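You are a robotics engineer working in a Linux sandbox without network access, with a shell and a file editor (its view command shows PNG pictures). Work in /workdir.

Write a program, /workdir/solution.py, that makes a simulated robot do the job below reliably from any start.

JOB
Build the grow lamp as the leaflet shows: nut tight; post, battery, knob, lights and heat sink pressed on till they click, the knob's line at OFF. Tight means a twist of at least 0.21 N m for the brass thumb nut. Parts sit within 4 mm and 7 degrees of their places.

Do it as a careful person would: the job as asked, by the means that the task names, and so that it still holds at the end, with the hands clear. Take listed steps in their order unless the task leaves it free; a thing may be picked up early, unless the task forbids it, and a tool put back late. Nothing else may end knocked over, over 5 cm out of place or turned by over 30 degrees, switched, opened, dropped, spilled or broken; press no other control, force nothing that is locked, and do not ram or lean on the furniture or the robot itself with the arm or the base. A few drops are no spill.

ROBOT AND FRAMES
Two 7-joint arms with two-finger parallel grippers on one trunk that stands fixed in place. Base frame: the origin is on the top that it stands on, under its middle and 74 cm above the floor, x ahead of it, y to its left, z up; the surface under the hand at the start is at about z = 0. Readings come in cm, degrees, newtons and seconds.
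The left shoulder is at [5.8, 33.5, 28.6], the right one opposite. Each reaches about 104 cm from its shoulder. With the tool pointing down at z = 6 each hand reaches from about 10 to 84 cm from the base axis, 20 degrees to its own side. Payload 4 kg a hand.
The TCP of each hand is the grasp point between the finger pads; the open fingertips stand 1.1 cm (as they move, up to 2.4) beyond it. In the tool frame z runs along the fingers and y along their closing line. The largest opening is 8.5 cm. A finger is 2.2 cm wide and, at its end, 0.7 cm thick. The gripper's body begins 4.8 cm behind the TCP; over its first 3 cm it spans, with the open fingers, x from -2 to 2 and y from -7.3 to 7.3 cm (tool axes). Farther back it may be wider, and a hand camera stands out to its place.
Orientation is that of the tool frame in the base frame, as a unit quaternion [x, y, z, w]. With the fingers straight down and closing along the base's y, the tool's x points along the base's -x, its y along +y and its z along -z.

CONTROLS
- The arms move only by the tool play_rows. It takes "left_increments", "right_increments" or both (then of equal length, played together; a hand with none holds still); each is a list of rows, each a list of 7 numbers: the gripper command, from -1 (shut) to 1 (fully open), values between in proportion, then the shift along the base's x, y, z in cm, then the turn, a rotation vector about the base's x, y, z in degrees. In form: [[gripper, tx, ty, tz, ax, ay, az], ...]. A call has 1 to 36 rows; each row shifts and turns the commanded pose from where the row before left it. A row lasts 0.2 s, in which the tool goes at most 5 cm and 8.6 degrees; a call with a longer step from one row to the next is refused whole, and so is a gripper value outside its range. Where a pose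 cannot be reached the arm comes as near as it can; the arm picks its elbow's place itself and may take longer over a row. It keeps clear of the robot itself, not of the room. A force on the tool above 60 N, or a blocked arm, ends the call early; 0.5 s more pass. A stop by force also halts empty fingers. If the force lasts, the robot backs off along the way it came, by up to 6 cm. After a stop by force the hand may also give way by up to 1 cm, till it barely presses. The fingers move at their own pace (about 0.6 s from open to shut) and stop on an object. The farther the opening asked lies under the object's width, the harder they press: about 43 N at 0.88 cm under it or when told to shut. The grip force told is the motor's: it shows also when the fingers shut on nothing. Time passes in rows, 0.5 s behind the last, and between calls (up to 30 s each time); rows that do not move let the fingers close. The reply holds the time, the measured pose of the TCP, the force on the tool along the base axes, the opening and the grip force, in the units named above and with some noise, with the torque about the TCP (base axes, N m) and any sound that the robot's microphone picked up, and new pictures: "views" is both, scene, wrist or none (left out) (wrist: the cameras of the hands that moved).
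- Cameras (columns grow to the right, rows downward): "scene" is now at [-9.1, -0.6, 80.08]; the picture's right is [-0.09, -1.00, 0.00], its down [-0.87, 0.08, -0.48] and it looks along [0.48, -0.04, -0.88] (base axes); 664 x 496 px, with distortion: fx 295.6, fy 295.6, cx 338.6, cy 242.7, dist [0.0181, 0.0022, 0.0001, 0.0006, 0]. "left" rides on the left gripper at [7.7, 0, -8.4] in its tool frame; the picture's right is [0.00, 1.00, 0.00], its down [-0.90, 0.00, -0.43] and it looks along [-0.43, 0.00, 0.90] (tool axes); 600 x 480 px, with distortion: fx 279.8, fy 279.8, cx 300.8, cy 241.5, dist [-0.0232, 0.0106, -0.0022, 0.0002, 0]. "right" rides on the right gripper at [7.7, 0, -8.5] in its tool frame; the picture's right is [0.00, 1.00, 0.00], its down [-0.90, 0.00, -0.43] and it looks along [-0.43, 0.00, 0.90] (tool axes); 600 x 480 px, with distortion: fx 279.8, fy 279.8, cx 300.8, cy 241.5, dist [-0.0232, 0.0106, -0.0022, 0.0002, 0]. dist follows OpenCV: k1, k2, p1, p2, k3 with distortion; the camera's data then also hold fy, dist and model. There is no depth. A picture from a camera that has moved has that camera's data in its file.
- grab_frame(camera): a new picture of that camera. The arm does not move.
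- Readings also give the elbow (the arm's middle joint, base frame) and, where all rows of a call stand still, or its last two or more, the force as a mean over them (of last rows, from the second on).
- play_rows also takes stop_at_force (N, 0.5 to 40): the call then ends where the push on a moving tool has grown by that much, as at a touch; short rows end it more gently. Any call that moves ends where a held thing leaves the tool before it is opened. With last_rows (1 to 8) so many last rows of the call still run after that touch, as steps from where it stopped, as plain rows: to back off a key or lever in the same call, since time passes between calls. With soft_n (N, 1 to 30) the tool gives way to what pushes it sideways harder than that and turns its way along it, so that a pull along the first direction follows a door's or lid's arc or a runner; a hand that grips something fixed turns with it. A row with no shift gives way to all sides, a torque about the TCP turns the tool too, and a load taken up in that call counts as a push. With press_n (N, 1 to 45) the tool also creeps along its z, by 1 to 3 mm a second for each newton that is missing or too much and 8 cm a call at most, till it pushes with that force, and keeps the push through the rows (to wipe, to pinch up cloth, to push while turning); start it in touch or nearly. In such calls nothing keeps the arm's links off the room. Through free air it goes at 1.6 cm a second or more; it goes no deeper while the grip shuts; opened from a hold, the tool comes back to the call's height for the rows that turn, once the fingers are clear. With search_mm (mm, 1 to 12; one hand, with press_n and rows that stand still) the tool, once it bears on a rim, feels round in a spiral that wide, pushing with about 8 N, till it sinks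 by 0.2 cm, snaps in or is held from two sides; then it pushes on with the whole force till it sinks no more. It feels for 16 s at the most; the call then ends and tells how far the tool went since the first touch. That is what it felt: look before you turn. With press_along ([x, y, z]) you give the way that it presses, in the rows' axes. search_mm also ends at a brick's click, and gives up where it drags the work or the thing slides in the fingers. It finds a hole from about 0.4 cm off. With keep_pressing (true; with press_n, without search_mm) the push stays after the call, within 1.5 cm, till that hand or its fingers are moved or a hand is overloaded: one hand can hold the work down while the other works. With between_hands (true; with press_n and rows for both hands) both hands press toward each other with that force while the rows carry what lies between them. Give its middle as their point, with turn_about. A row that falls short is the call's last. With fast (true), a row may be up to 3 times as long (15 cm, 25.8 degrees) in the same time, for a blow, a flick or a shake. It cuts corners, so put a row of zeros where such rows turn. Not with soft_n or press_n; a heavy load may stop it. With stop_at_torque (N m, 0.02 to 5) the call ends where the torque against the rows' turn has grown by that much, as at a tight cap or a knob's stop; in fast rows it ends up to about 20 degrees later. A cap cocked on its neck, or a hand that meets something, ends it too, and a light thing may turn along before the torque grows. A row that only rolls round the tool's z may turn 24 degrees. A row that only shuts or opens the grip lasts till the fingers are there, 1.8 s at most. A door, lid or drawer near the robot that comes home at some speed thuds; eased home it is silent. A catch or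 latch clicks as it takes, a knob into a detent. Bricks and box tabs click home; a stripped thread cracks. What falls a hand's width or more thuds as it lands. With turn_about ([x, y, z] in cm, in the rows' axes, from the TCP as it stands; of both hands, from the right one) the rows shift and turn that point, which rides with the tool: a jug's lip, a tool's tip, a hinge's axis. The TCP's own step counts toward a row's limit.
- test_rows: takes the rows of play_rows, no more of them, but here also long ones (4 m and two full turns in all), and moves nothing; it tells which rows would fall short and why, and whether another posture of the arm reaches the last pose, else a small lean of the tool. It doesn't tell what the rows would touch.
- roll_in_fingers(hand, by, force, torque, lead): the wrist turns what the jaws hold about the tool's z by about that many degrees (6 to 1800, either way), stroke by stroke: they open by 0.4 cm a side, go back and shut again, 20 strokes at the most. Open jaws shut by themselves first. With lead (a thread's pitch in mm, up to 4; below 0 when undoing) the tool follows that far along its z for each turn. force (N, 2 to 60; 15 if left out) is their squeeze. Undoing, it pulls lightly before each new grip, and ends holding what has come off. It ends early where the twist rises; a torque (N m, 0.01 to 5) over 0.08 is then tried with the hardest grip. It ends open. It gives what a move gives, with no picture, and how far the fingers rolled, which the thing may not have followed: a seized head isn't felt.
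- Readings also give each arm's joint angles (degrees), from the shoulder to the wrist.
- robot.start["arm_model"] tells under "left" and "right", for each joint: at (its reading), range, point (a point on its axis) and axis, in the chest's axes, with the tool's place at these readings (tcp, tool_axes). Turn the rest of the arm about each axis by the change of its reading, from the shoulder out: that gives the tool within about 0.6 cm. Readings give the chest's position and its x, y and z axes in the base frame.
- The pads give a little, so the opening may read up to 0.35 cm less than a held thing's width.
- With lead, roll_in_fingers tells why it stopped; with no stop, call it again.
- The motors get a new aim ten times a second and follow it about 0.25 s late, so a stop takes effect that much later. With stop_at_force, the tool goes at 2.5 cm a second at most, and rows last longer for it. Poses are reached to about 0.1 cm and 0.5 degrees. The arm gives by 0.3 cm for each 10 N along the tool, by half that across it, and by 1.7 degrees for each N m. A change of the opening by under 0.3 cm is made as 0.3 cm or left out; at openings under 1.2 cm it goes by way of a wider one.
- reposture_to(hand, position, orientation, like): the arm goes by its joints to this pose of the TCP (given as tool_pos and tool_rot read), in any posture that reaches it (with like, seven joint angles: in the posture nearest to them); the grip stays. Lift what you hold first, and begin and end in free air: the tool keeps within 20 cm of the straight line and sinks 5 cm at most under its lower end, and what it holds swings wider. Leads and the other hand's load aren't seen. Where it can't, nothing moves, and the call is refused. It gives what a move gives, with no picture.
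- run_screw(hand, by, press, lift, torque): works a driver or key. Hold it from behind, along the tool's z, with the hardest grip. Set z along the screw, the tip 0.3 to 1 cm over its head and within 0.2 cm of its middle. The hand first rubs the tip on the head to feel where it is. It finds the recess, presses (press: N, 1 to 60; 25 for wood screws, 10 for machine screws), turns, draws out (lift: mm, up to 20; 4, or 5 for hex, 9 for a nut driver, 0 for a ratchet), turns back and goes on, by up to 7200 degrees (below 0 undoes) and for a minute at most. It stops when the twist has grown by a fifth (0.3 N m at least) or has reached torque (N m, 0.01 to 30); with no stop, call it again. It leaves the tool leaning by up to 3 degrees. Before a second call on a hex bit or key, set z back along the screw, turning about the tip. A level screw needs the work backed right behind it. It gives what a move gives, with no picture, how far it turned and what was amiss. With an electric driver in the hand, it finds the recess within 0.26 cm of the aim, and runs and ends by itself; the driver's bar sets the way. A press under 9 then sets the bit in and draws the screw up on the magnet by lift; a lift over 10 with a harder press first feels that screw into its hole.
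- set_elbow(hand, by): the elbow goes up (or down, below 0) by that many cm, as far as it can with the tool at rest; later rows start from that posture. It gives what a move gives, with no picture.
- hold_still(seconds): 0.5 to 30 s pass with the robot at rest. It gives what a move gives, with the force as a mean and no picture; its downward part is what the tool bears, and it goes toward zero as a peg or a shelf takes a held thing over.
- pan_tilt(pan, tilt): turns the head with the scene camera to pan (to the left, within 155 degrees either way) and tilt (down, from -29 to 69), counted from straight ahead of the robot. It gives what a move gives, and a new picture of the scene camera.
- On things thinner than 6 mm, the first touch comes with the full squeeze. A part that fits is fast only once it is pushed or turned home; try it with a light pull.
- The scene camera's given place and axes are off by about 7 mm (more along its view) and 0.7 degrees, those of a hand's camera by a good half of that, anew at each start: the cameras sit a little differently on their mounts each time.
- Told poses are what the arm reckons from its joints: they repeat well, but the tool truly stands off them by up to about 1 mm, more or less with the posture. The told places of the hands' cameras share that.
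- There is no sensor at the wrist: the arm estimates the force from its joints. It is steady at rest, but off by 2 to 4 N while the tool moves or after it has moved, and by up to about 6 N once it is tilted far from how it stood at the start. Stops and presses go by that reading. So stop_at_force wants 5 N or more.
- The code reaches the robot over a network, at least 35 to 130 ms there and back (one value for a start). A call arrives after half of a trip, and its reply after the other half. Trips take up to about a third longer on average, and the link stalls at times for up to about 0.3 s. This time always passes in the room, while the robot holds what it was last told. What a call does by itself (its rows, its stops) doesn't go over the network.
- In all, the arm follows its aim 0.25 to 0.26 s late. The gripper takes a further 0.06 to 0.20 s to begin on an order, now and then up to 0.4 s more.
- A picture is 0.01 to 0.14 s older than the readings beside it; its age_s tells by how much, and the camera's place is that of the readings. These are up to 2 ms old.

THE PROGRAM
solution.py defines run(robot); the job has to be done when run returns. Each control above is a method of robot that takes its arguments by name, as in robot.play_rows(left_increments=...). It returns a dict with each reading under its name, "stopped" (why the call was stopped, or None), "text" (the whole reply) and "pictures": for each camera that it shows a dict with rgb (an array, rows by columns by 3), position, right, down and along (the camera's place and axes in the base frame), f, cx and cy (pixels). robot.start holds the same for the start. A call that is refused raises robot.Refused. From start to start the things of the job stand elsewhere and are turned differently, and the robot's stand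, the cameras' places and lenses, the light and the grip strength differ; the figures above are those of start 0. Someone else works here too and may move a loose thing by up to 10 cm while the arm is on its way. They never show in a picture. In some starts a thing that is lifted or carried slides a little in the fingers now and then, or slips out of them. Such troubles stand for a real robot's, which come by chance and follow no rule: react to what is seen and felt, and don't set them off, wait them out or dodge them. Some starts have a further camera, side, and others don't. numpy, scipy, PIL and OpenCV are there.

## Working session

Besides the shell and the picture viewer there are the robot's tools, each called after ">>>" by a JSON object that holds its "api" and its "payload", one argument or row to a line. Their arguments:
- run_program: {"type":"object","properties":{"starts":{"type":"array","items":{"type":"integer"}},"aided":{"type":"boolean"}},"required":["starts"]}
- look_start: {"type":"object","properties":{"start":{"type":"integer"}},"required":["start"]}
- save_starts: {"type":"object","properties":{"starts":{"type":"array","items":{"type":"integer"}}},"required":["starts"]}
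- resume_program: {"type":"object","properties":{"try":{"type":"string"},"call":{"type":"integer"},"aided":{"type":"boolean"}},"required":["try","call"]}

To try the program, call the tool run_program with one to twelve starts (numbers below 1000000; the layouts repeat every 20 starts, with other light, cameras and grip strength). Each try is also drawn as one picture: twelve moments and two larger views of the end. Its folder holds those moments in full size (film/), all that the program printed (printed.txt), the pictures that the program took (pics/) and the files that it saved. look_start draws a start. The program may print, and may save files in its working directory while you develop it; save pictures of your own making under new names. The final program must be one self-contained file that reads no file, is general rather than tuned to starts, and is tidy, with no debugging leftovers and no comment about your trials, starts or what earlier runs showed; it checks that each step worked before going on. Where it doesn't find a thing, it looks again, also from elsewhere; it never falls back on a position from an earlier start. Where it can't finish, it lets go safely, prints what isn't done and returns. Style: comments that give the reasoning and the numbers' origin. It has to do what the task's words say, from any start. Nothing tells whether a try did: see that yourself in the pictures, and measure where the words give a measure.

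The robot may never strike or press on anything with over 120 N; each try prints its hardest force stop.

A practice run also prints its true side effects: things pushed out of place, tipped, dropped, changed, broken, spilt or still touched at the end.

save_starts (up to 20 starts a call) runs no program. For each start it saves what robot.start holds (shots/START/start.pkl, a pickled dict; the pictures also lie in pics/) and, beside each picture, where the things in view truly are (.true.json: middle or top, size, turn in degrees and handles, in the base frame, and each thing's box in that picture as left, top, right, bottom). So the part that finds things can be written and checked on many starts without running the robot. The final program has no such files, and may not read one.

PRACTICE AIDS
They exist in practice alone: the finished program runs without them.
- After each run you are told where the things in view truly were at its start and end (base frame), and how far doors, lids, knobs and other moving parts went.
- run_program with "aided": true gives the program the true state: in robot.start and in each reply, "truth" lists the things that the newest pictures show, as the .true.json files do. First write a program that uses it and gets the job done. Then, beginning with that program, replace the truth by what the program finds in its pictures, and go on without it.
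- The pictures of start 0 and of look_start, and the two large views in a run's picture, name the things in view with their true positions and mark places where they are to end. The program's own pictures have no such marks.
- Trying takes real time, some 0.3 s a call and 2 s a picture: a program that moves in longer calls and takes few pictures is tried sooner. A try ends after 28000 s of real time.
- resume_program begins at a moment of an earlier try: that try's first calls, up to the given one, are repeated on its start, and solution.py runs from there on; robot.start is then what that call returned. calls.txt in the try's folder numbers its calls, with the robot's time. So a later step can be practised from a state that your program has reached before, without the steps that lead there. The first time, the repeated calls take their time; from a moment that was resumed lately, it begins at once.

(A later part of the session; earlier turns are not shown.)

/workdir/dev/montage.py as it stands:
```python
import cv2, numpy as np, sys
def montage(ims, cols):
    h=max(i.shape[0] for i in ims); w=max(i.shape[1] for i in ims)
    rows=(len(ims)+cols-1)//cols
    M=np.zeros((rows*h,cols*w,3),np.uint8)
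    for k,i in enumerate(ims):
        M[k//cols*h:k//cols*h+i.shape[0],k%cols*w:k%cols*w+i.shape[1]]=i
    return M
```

```bash
cd /workdir; head -c 4200 runs/004_start0/printed.txt; python3 - <<'E'
import sys,glob,pickle; sys.path.insert(0,'dev')
from montage import *
L=pickle.load(open('runs/004_start0/log.pkl','rb'))
for r in L:
    print(r['time_s'],[ (t['centre'],t['yaw']) for t in r['truth'] if t['name']=='yellow lamp tray'])
ims=[r['pictures']['right']['rgb'][::-1,::-1,::-1] for r in L]
cv2.imwrite('view/a.png',montage(ims[:12],3))
cv2.imwrite('view/b.png',montage(ims[12:],3))
E
```

```text
left to [25. 62. 32.] err [-0.02 -0.04  0.06] [ 0.   0.1 -0.1] [-65.2   6.   -9.2  97.8   1.1  76.4 105.8] nom [-57.   6.   0.  98.   0.  76. 107.] [-0.2, 0.4, -1.4]
right to [30.  0. 28.] err [-0.07 -0.03 -0.05] [-0.2 -0.2  0.2] [ 27.9  18.8 -35.4  92.9  11.5  72.1  84.8] nom [54. 15.  0. 94. -0. 71. 96.] [0.2, -0.7, 0.1]
{'stopped': None, 'text': 'right hand would fall short: row 2 (row 2: joint 4 at its end (1 is at the shoulder); short by 80.4 cm and 0.0 degrees; no clear posture reaches the last pose from here)', 'right hand would fall short': 'row 2 (row 2: joint 4 at its end (1 is at the shoulder); short by 80.4 cm and 0.0 degrees; no clear posture reaches the last pose from here)', 'truth': [{'name': 'lamp foot', 'centre': [28.2, -2.4, 2.3], 'size': [23.0, 14.0, 4.6], 'yaw': -117.0, 'tilt': 0, 'foot_top_z': [0.0, 4.6]}, {'name': 'clay saucer', 'centre': [37.0, 31.5, 1.4], 'size': [7.8, 7.8, 2.0], 'yaw': -90.0, 'tilt': 0, 'foot_top_z': [0.4, 2.4]}, {'name': 'white lamp head', 'centre': [37.5, -30.9, 1.4], 'size': [17.5, 4.8, 2.0], 'yaw': -90.0, 'tilt': 0, 'foot_top_z': [0.4, 2.4]}, {'name': 'black spacer', 'centre': [22.0, 33.0, 0.8], 'size': [2.2, 2.2, 0.8], 'yaw': -90.0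, 'tilt': 0, 'foot_top_z': [0.4, 1.2]}, {'name': 'green battery', 'centre': [22.0, 20.0, 1.8], 'size': [5.0, 2.8, 2.8], 'yaw': -90.0, 'tilt': 0, 'foot_top_z': [0.4, 3.2]}, {'name': 'timer knob', 'centre': [28.2, 32.5, 1.3], 'size': [2.8, 2.8, 1.8], 'yaw': -90.0, 'tilt': 0, 'foot_top_z': [0.4, 2.2]}, {'name': 'square lamp post', 'centre': [32.0, 21.5, 8.7], 'size': [2.7, 2.7, 16.6], 'yaw': -90.0, 'tilt': 0, 'foot_top_z': [0.4, 17.0]}, {'name': 'brass thumb nut', 'centre': [22.0, 27.0, 1.1], 'size': [3.0, 3.0, 1.4], 'yaw': -90.0, 'tilt': 0, 'foot_top_z': [0.4, 1.8]}, {'name': 'red plug-in light', 'centre': [21.5, -24.5, 1.5], 'size': [2.6, 2.6, 2.2], 'yaw': -90.0, 'tilt': 0, 'foot_top_z': [0.4, 2.7]}, {'name': 'blue plug-in light', 'centre': [21.5, -31.0, 1.5], 'size': [2.6, 2.6, 2.2], 'yaw': -90.0, 'tilt': 0, 'foot_top_z': [0.4, 2.7]}, {'name': 'white plug-in light', 'centre': [18.6, -36.9, 1.5], 'size': [2.6, 2.6, 2.2], 'yaw': -101.0, 'tilt': 0, 'foot_top_z': [0.4, 2.6]}, {'name': 'black heat sink', 'centre': [27.5, -28.8, 1.6], 'size': [12.3, 4.7, 2.4], 'yaw': -82.0, 'tilt': 0, 'foot_top_z': [0.4, 2.8]}, {'name': 'grow lamp leaflet', 'centre': [55.5, -2.0, 13.3], 'size': [42.0, 19.3, 26.5], 'yaw': -90.0, 'tilt': 0, 'foot_top_z': [0.0, 26.5]}, {'name': 'blue towel', 'centre': [21.9, 52.0, 2.0], 'corners': [[11.4, 52.3, 1.1], [25.8, 41.9, 1.6], [36.6, 48.9, 1.7], [19.4, 58.7, 2.7]], 'top_z': 6.0, 'own_corners': [[20.0, 52.3, 0.1], [13.4, 47.8, 1.2], [30.0, 46.6, 1.5], [36.3, 48.4, 0.1]], 'lies_open': 0.21}, {'name': 'yellow lamp tray', 'centre': [30.0, 27.0, 1.7], 'size': [25.0, 29.0, 3.4], 'yaw': -90.0, 'tilt': 0, 'foot_top_z': [0.0, 3.4]}, {'name': 'grey lamp tray', 'centre': [30.0, -31.0, 0.7], 'size': [25.0, 29.0, 1.4], 'yaw': -90.0, 'tilt': 0, 'foot_top_z': [0.0, 1.5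]}], 'pictures': {}}
right to [26.4 27.4  7.5] err [ 0.74 -0.18  1.94] [ 0.1 -2.  -1.6] [ 56.   61.4 -41.   56.6  39.   73.2 131.9] nom [ 71.  57.   0.  58.  -0.  65. 154.] [1.3, -17.5, 30.0]
right to [21.5 22.5  8.4] err [-0.77  0.18 -1.92] [-1.   1.3  1.7] [ 84.4  43.1  -4.6 112.5 104.3  27.5  41.4] nom [  88.   41.    0.  113.  -79.  -27. -138.] [-1.8, 0.7, -1.2]
right to [21.5 30.5  8.4] err [0.12 0.01 0.  ] [-0.3  0.3  0.1] [84.2 47.1 -5.8 96.1 81.9 29.7 66.1] nom [88. 47.  0. 97. 80. 27. 66.] [-1.9, 0.4, -0.7]
right to [27.6 36.6  7.8] err [0.02 0.   0.09] [ 0.3 -0.   0. ] [ 62.9  69.6 -43.7  41.1  48.8  72.2 132.7] nom [ 75.  64.   0.  42.   5.  65. 148.] [-1.6, -0.3, -1.0]
right to [34.1 34.2  7.8] err [-0.07  0.07 -0.03] [-0. -0.  0.] [ 61.5  71.1 -38.9  34.6  46.   76.9 115.7] nom [ 71.  67.   0.  36.   8.  71. 127.] [-1.5, -0.1, -0.2]
right to [27.3 31.8  8.4] err [ 2.45  1.9  -1.15] [-4.2 11.4 -0.1] [ 68.7  61.4 -27.8  62.2  59.2  59.7  87.7] nom [87. 55.  0. 77. 55. 46. 74.] [-2.4, 0.8, -0.6]
right to [36.9 31.5  9.1] err [-1.26  0.18 15.57] [0.4 1.  6.9] [ 77.2  71.4 -23.    1.5  52.9 105.5  97.8] nom [77. 74.  0. 23. 30. 87. 80.] [-3.3, 2.0, 0.7]
right to [21.9 20.   88.6 [([29.8, 30.9, 1.7], -88.0)]
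11.1 [([29.8, 30.9, 1.7], -88.0)]
12.3 [([29.8, 30.9, 1.7], -88.0)]
14.9 [([29.8, 30.9, 1.7], -88.0)]
16.4 [([29.8, 30.9, 1.7], -88.0)]
17.8 [([29.7, 30.7, 1.7], -88.0)]
20.6 [([29.7, 30.7, 1.7], -88.0)]
22.9 [([29.7, 30.7, 1.7], -88.0)]
23.8 [([29.7, 30.7, 1.7], -88.0)]
26.5 [([29.7, 30.7, 1.7], -88.0)]
30.6 [([29.7, 30.7, 1.7], -88.0)]
31.6 [([29.7, 30.7, 1.7], -88.0)]
48.4 [([29.7, 30.7, 1.7], -88.0)]
52.1 [([29.7, 30.7, 1.7], -88.0)]
54.2 [([29.7, 30.7, 1.7], -88.0)]
56.3 [([29.7, 30.7, 1.7], -88.0)]
58.6 [([29.7, 30.7, 1.7], -88.0)]
60.9 [([29.7, 30.7, 1.7], -88.0)]
```

View /workdir/view/a.png

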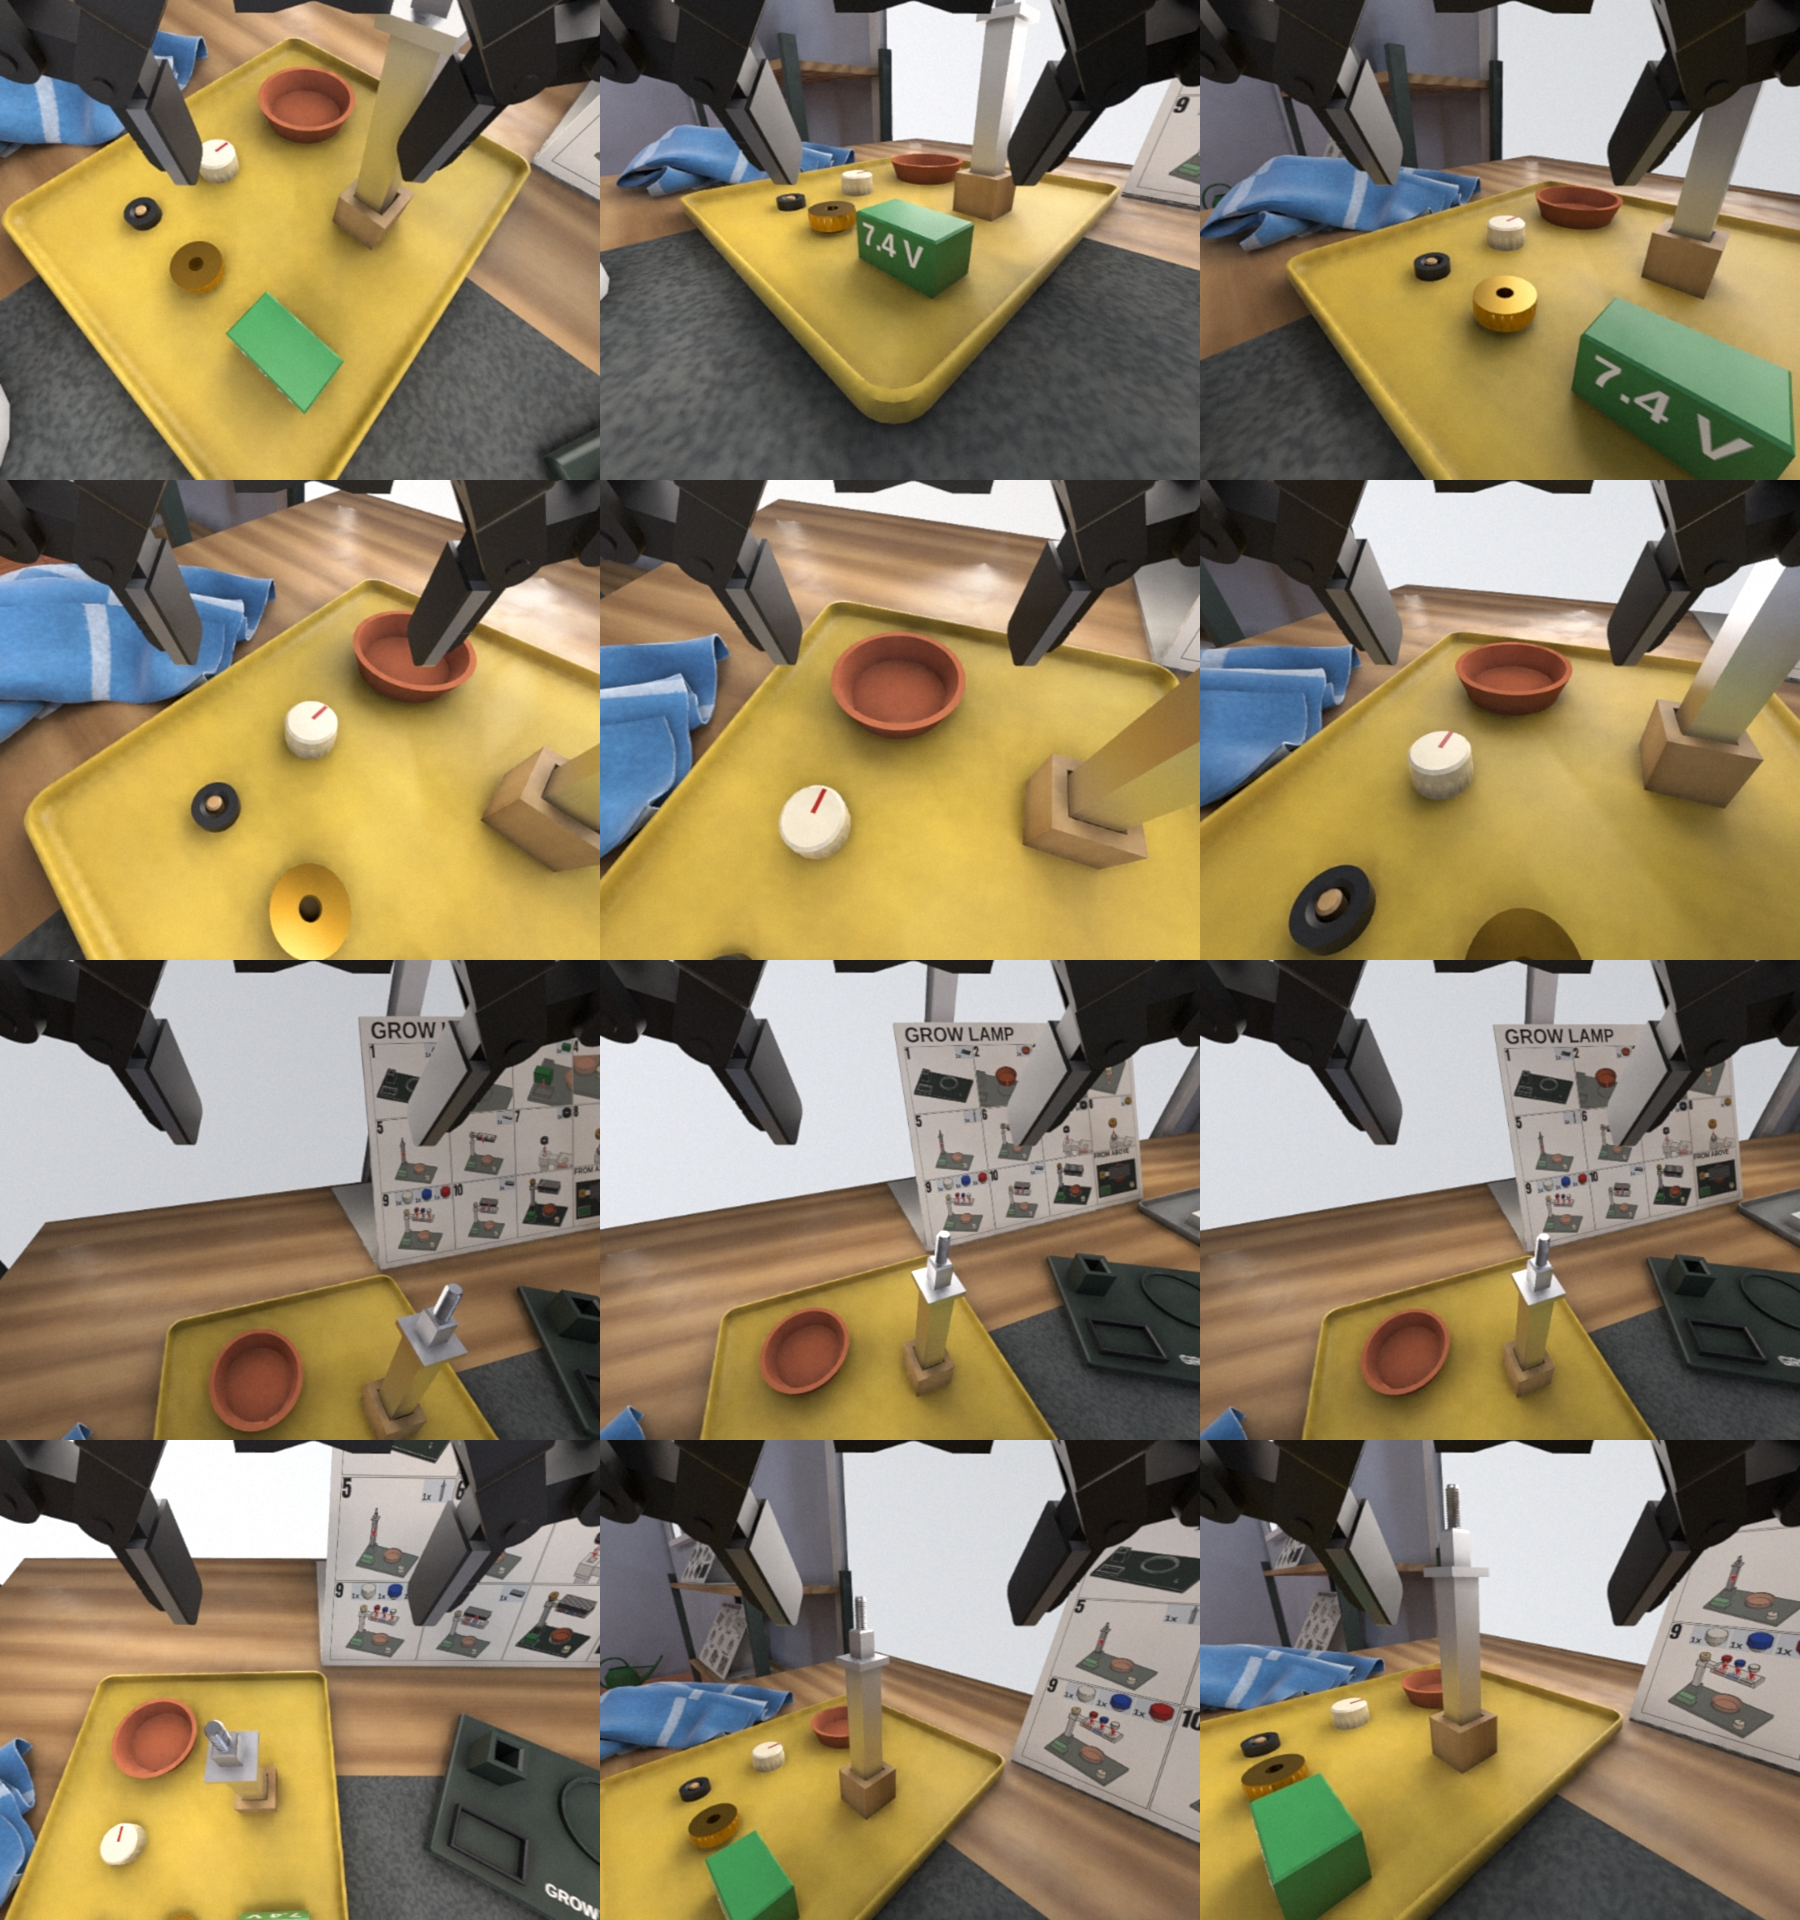

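View /workdir/view/b.png

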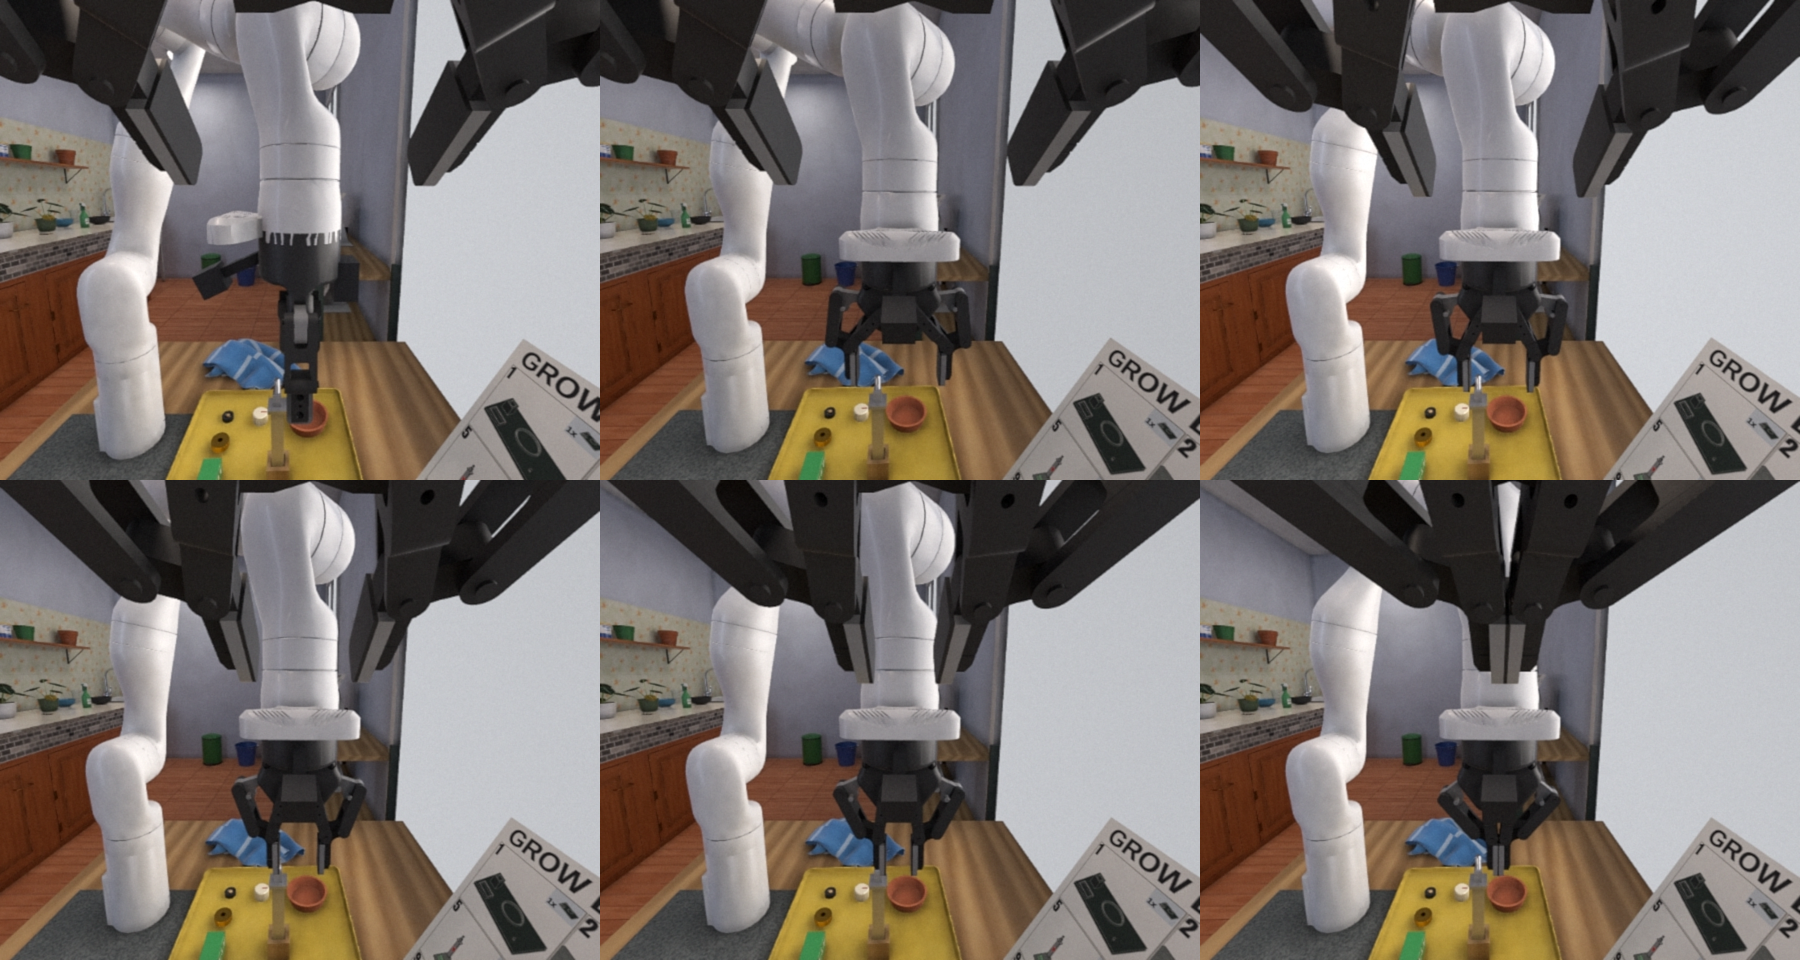

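```bash
cd /workdir
cat > dev/ba.py <<'E'
import numpy as np, cv2, pickle
from scipy.spatial.transform import Rotation as Rot
from scipy.optimize import least_squares
def camT(p):
    R=np.c_[p['right'],p['down'],p['along']]; U,_,V=np.linalg.svd(R); T=np.eye(4); T[:3,:3]=U@V; T[:3,3]=p['position']; return T
def se3(x):
    T=np.eye(4); T[:3,:3]=Rot.from_rotvec(x[3:]).as_matrix(); T[:3,3]=x[:3]; return T
def K(p): return np.array([[p['f'],0,p['cx']],[0,p['fy'],p['cy']],[0,0,1]])
def calib(pics):
    sift=cv2.SIFT_create(contrastThreshold=0.02); F=[]
    for p in pics:
        g=cv2.resize(cv2.cvtColor(p['rgb'],cv2.COLOR_RGB2GRAY),None,fx=2,fy=2,interpolation=cv2.INTER_CUBIC)
        k,d=sift.detectAndCompute(g,None); uv=(np.array([a.pt for a in k])-0.25+0.5)/2-0.5
        n=cv2.undistortPoints(uv[:,None],K(p),p['dist'])[:,0]; F.append((uv,np.c_[n,np.ones(len(n))],d))
    M=[]; bf=cv2.BFMatcher()
    for i in range(len(pics)):
        for j in range(i):
            m=[(a.queryIdx,a.trainIdx) for a,b in bf.knnMatch(F[i][2],F[j][2],2) if a.distance<0.7*b.distance]
            m=np.array([x for x in m if np.linalg.norm(F[i][0][x[0]]-F[j][0][x[1]])>4])
            if len(m)>12 and np.linalg.norm(pics[i]['position']-pics[j]['position'])>3: M.append((i,j,F[i][1][m[:,0]],F[j][1][m[:,1]]))
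    C=[camT(p) for p in pics]
    def res(x,per=False):
        o=[]
        Cs=[c@se3(x[:6])@(se3(x[6+6*k:12+6*k]) if per else np.eye(4)) for k,c in enumerate(C)]
        for i,j,a,b in M:
            A=a@Cs[i][:3,:3].T; B=b@Cs[j][:3,:3].T; t=Cs[i][:3,3]-Cs[j][:3,3]
            e=np.cross(A,B)@t; g1=np.cross(B,t)@Cs[i][:3,:2]; g2=np.cross(t,A)@Cs[j][:3,:2]
            o.append(e/np.sqrt((g1**2).sum(1)+(g2**2).sum(1))*280)
        if per: o.append((x[6:].reshape(-1,6)/[.03,.03,.03,.001,.001,.001]).ravel()*.5)
        return np.concatenate(o)
    x=np.zeros(6)
    for s in (4,1,.5): x=least_squares(res,x,loss='cauchy',f_scale=s,x_scale=[1,1,1,.03,.03,.03]).x
    r=res(x); print(len(r),'med',np.median(abs(r)),x[:3].round(3),np.degrees(x[3:]).round(2))
    y=least_squares(res,np.r_[x,np.zeros(6*len(C))],args=(True,),loss='cauchy',f_scale=.5,x_scale=[1,1,1,.03,.03,.03]*(len(C)+1)).x
    r=res(y,True); print('per-view med',np.median(abs(r)),y[:3].round(3),np.degrees(y[3:6]).round(2)); print((y[6:].reshape(-1,6)*[1,1,1,57,57,57]).std(0).round(3))
    return y
if __name__=='__main__':
    a=[r['pictures']['right'] for h,r in pickle.load(open('runs/003_start0/log.pkl','rb')) if h=='right']
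    b=[r['pictures']['right'] for r in pickle.load(open('runs/004_start0/log.pkl','rb'))][1:14]
    calib(a); calib(b)
E
python3 dev/ba.py
```

```text
4479 med 1.2255386114029545 [ 0.302 -0.059  0.72 ] [-0.03 -0.25 -0.17]
per-view med 0.9289785744305986 [0.313 0.003 0.685] [ 0.02 -0.28 -0.09]
[0.034 0.013 0.016 0.033 0.044 0.11 ]
3498 med 7.448166863145596 [ 0.307 -0.085  0.685] [ 0.09 -0.22 -0.09]
per-view med 5.86856270870072 [ 0.404 -0.335  0.819] [ 0.02 -0.19 -0.1 ]
[0.062 0.024 0.044 0.085 0.031 0.08 ]
```

```bash
cd /workdir; cat > dev/meas.py <<'E'
import sys; sys.path.insert(0,'dev')
from ba import *; from montage import montage
X0=se3(np.r_[0.305,-0.06,0.70,np.radians([0.02,-0.24,-0.14])])
def proj(p,P,X=X0):
    C=camT(p)@X; Q=(P-C[:3,3])@C[:3,:3]; x=Q[...,0]/Q[...,2]; y=Q[...,1]/Q[...,2]; k1,k2,p1,p2,k3=p['dist']; r=x*x+y*y; s=1+k1*r+k2*r*r
    return np.stack([p['f']*(x*s+2*p1*x*y+p2*(r+2*x*x))+p['cx'],p['fy']*(y*s+p1*(r+2*y*y)+2*p2*x*y)+p['cy']],-1)
def plane(p,o,ex,ey,xr,yr,s=50,gam=0.7,X=X0,grid=1):
    xs=np.arange(xr[0]*s,xr[1]*s+1)/s; ys=np.arange(yr[1]*s,yr[0]*s-1,-1)/s
    P=np.array(o)+xs[None,:,None]*np.array(ex)+ys[:,None,None]*np.array(ey)
    uv=proj(p,P,X).astype(np.float32)
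    im=cv2.remap(p['rgb'][...,::-1].copy(),uv[...,0],uv[...,1],cv2.INTER_CUBIC)
    im=(255*(im/255.)**gam).astype(np.uint8)
    for x in range(int(np.ceil(xr[0])),int(xr[1])+1):
        u=int(round((x-xr[0])*s)); cv2.putText(im,str(x),(u+2,12),0,.4,(0,255,255))
        for y in range(int(np.ceil(yr[0])),int(yr[1])+1):
            v=int(round((yr[1]-y)*s)); cv2.drawMarker(im,(u,v),(255,0,255),0,5)
    for y in range(int(np.ceil(yr[0])),int(yr[1])+1): cv2.putText(im,str(y),(2,int((yr[1]-y)*s)-2),0,.4,(0,255,255))
    return im
A=[r['pictures']['right'] for h,r in pickle.load(open('runs/003_start0/log.pkl','rb')) if h=='right']
BL=pickle.load(open('runs/004_start0/log.pkl','rb')); B=[r['pictures']['right'] for r in BL]
def ax(y): y=np.radians(y); return np.array([np.cos(y),np.sin(y),0]),np.array([-np.sin(y),np.cos(y),0])
E
python3 - <<'E'
import sys; sys.path.insert(0,'dev')
from meas import *
ex,ey=ax(-117)
ims=[plane(A[i],[28.2,-2.4,z],ex,ey,(-12,12),(-8,8),40) for i,z in ((1,1.2),(2,1.2),(5,1.2),(6,1.2),(1,4.6),(5,4.6))]
cv2.imwrite('view/a.png',montage(ims,2))
E
```

```text
(no output)
```

View /workdir/view/a.png

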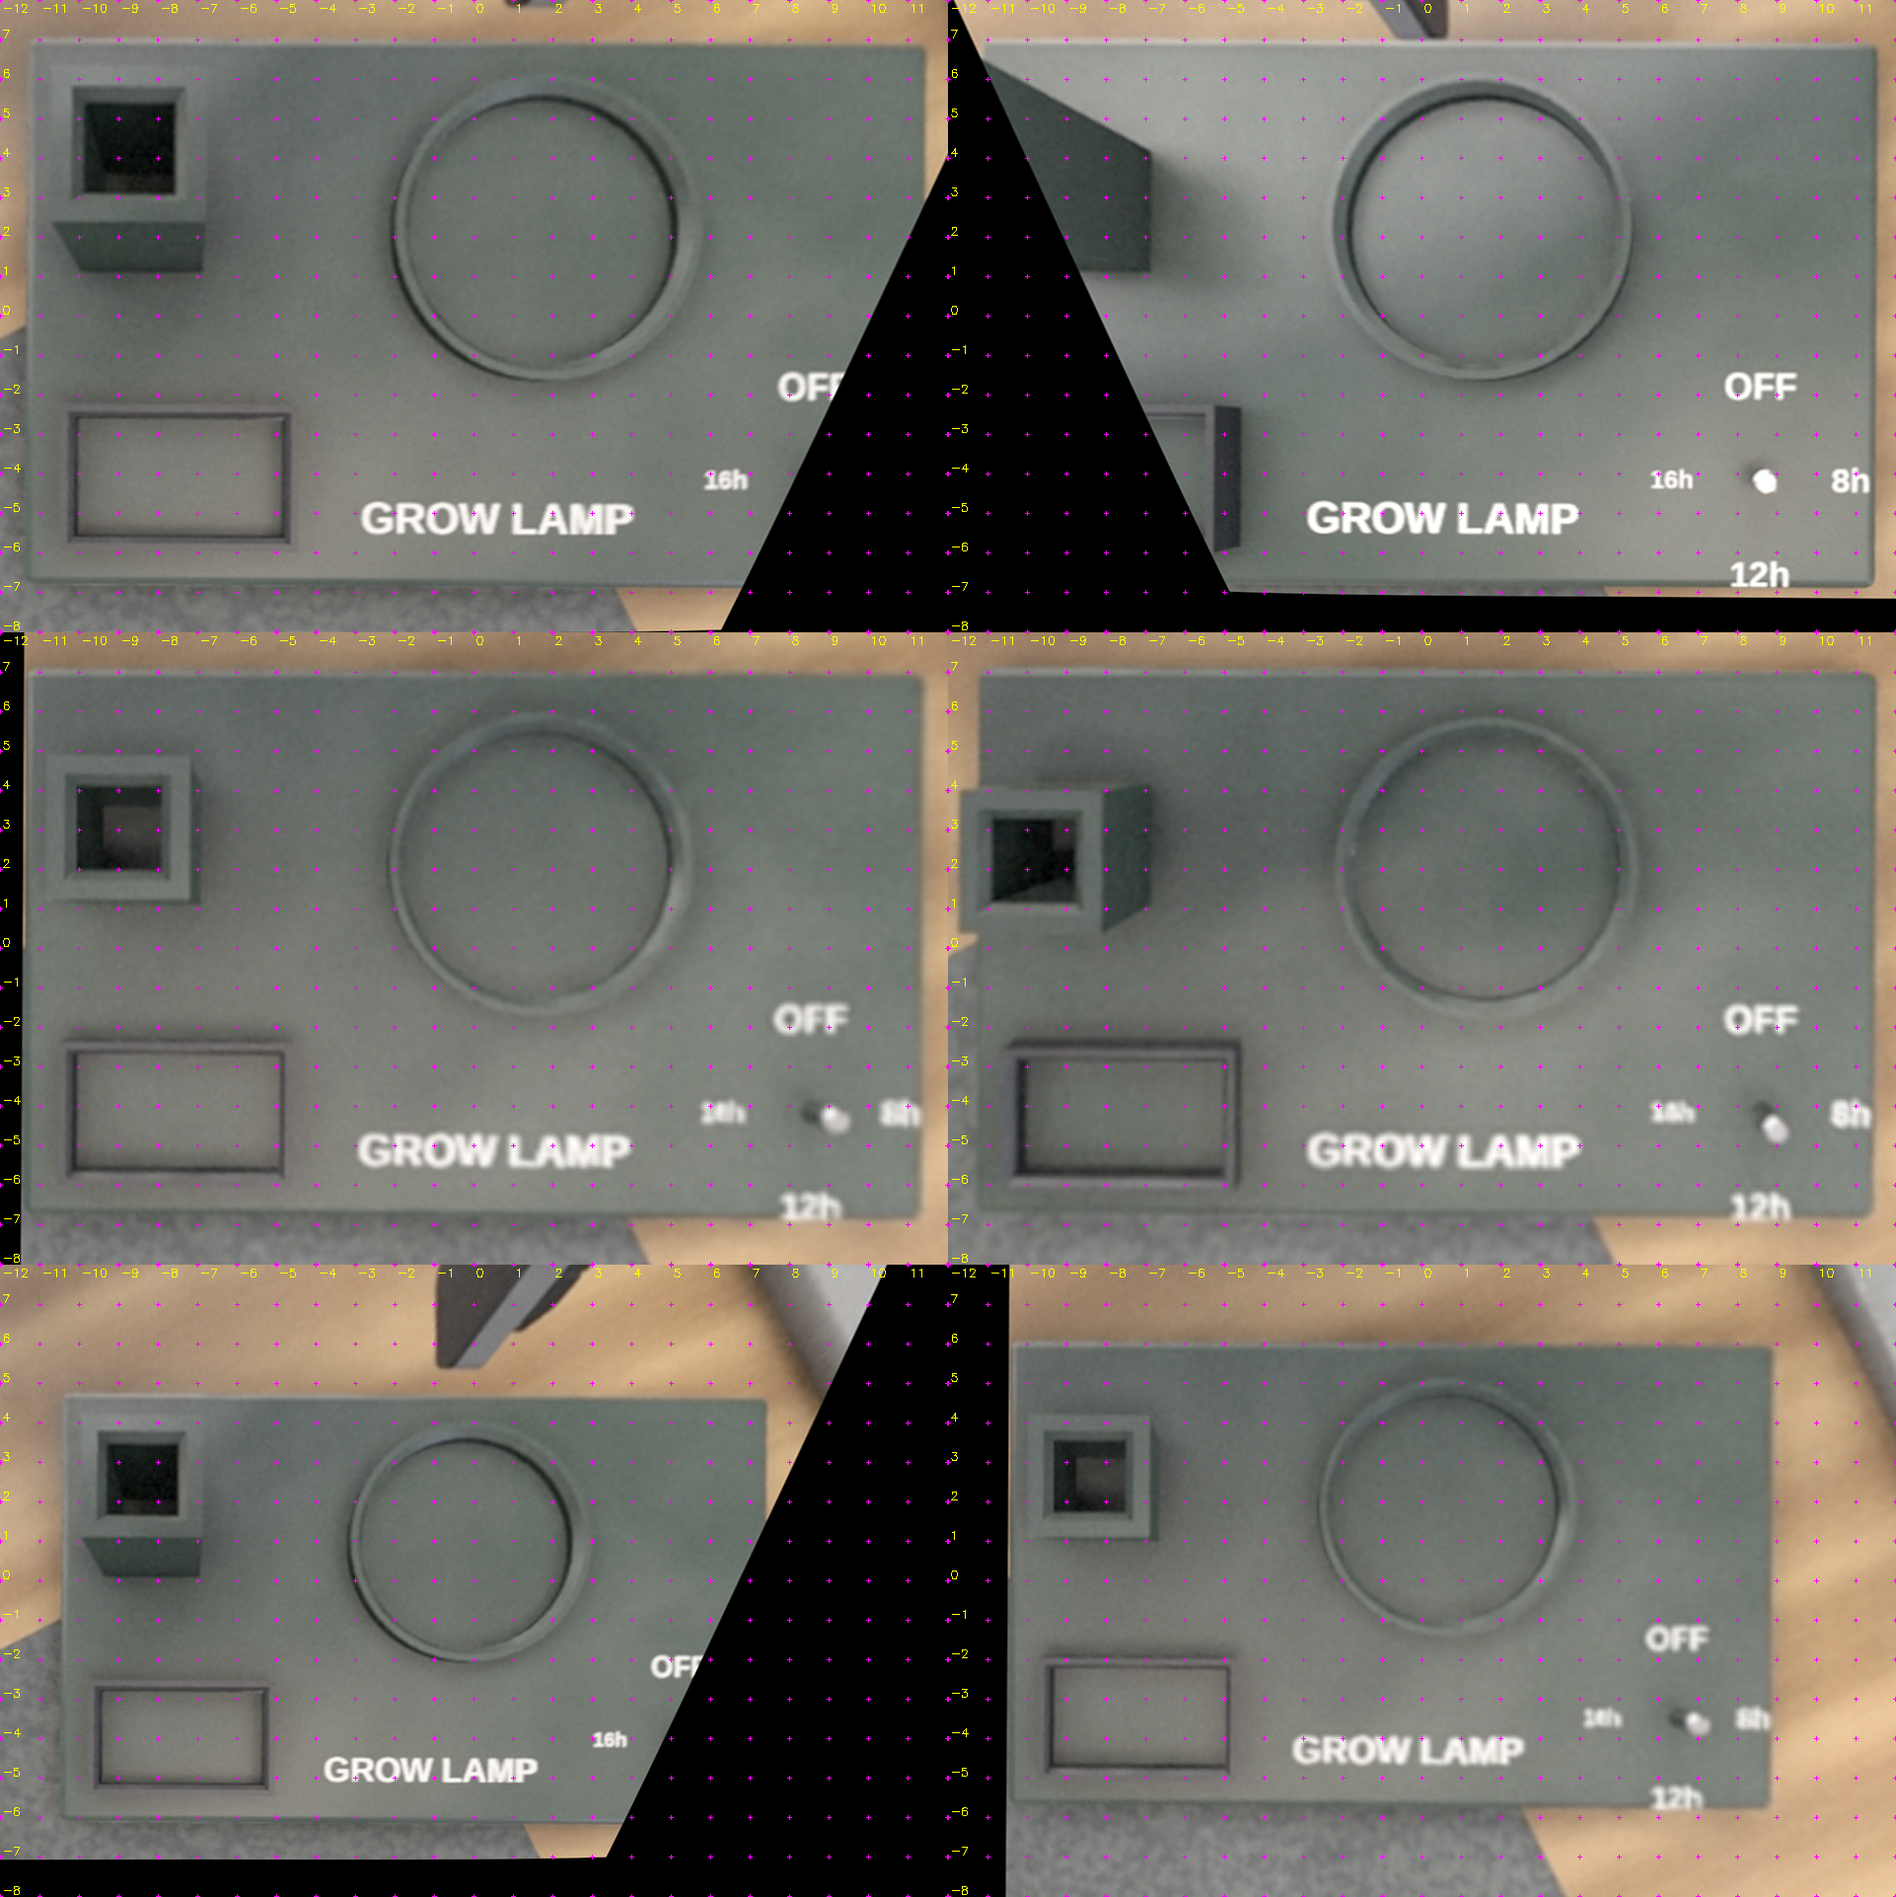

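```bash
cd /workdir; python3 - <<'E'
import sys; sys.path.insert(0,'dev')
from meas import *
ex,ey=ax(-90); ez=np.array([0,0,1.])
ims=[plane(A[i],[37.5,-30.9,z],ex,ey,(-9.5,9.5),(-3.5,3.5),50,gam=1.5) for i,z in ((8,2.4),(9,2.4),(8,2.0),(9,2.0))]
ex,ey=ax(-82)
ims+=[plane(A[i],[27.5,-28.8,z],ex,ey,(-9.5,9.5),(-3.5,3.5),50,gam=.5) for i,z in ((10,2.8),(12,2.8))]
cv2.imwrite('view/a.png',montage(ims,2))
T={t['name']:t for t in BL[10]['truth']}
print({k:(v['centre'],v.get('yaw')) for k,v in T.items()})
ims=[]
for i,n,zr in ((10,'square lamp post',(0,18)),(11,'square lamp post',(0,18))):
    c=np.array(T[n]['centre']); c[2]=0
    ex,ey=ax(-45); ims.append(plane(B[i],c,ex,ez,(-3,3),zr,50,gam=1))
ims.append(plane(B[12],[35,15,25],[1,0,0],ez,(-12,6),(-3,21),37.5,gam=.6))
ims.append(plane(B[13],[35,15,25],[1,0,0],ez,(-9,9),(-3,21),37.5,gam=.6))
cv2.imwrite('view/b.png',np.hstack([i[:901] for i in ims]))
E
```

```text
{'lamp foot': ([28.2, -2.4, 2.3], -117.0), 'clay saucer': ([36.6, 35.3, 1.4], -89.0), 'white lamp head': ([37.5, -30.9, 1.4], -90.0), 'black spacer': ([21.6, 36.4, 0.8], -88.0), 'green battery': ([22.0, 23.4, 1.8], -88.0), 'timer knob': ([27.8, 36.0, 1.3], -88.0), 'square lamp post': ([31.9, 25.3, 8.7], -88.0), 'brass thumb nut': ([21.7, 30.3, 1.1], -88.0), 'red plug-in light': ([21.5, -24.5, 1.5], -90.0), 'blue plug-in light': ([21.5, -31.0, 1.5], -90.0), 'white plug-in light': ([18.6, -36.9, 1.5], -101.0), 'black heat sink': ([27.5, -28.8, 1.6], -82.0), 'yellow lamp tray': ([29.7, 30.7, 1.7], -88.0), 'blue towel': ([21.9, 52.1, 2.0], None), 'grow lamp leaflet': ([55.5, -2.0, 13.3], -90.0)}
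```

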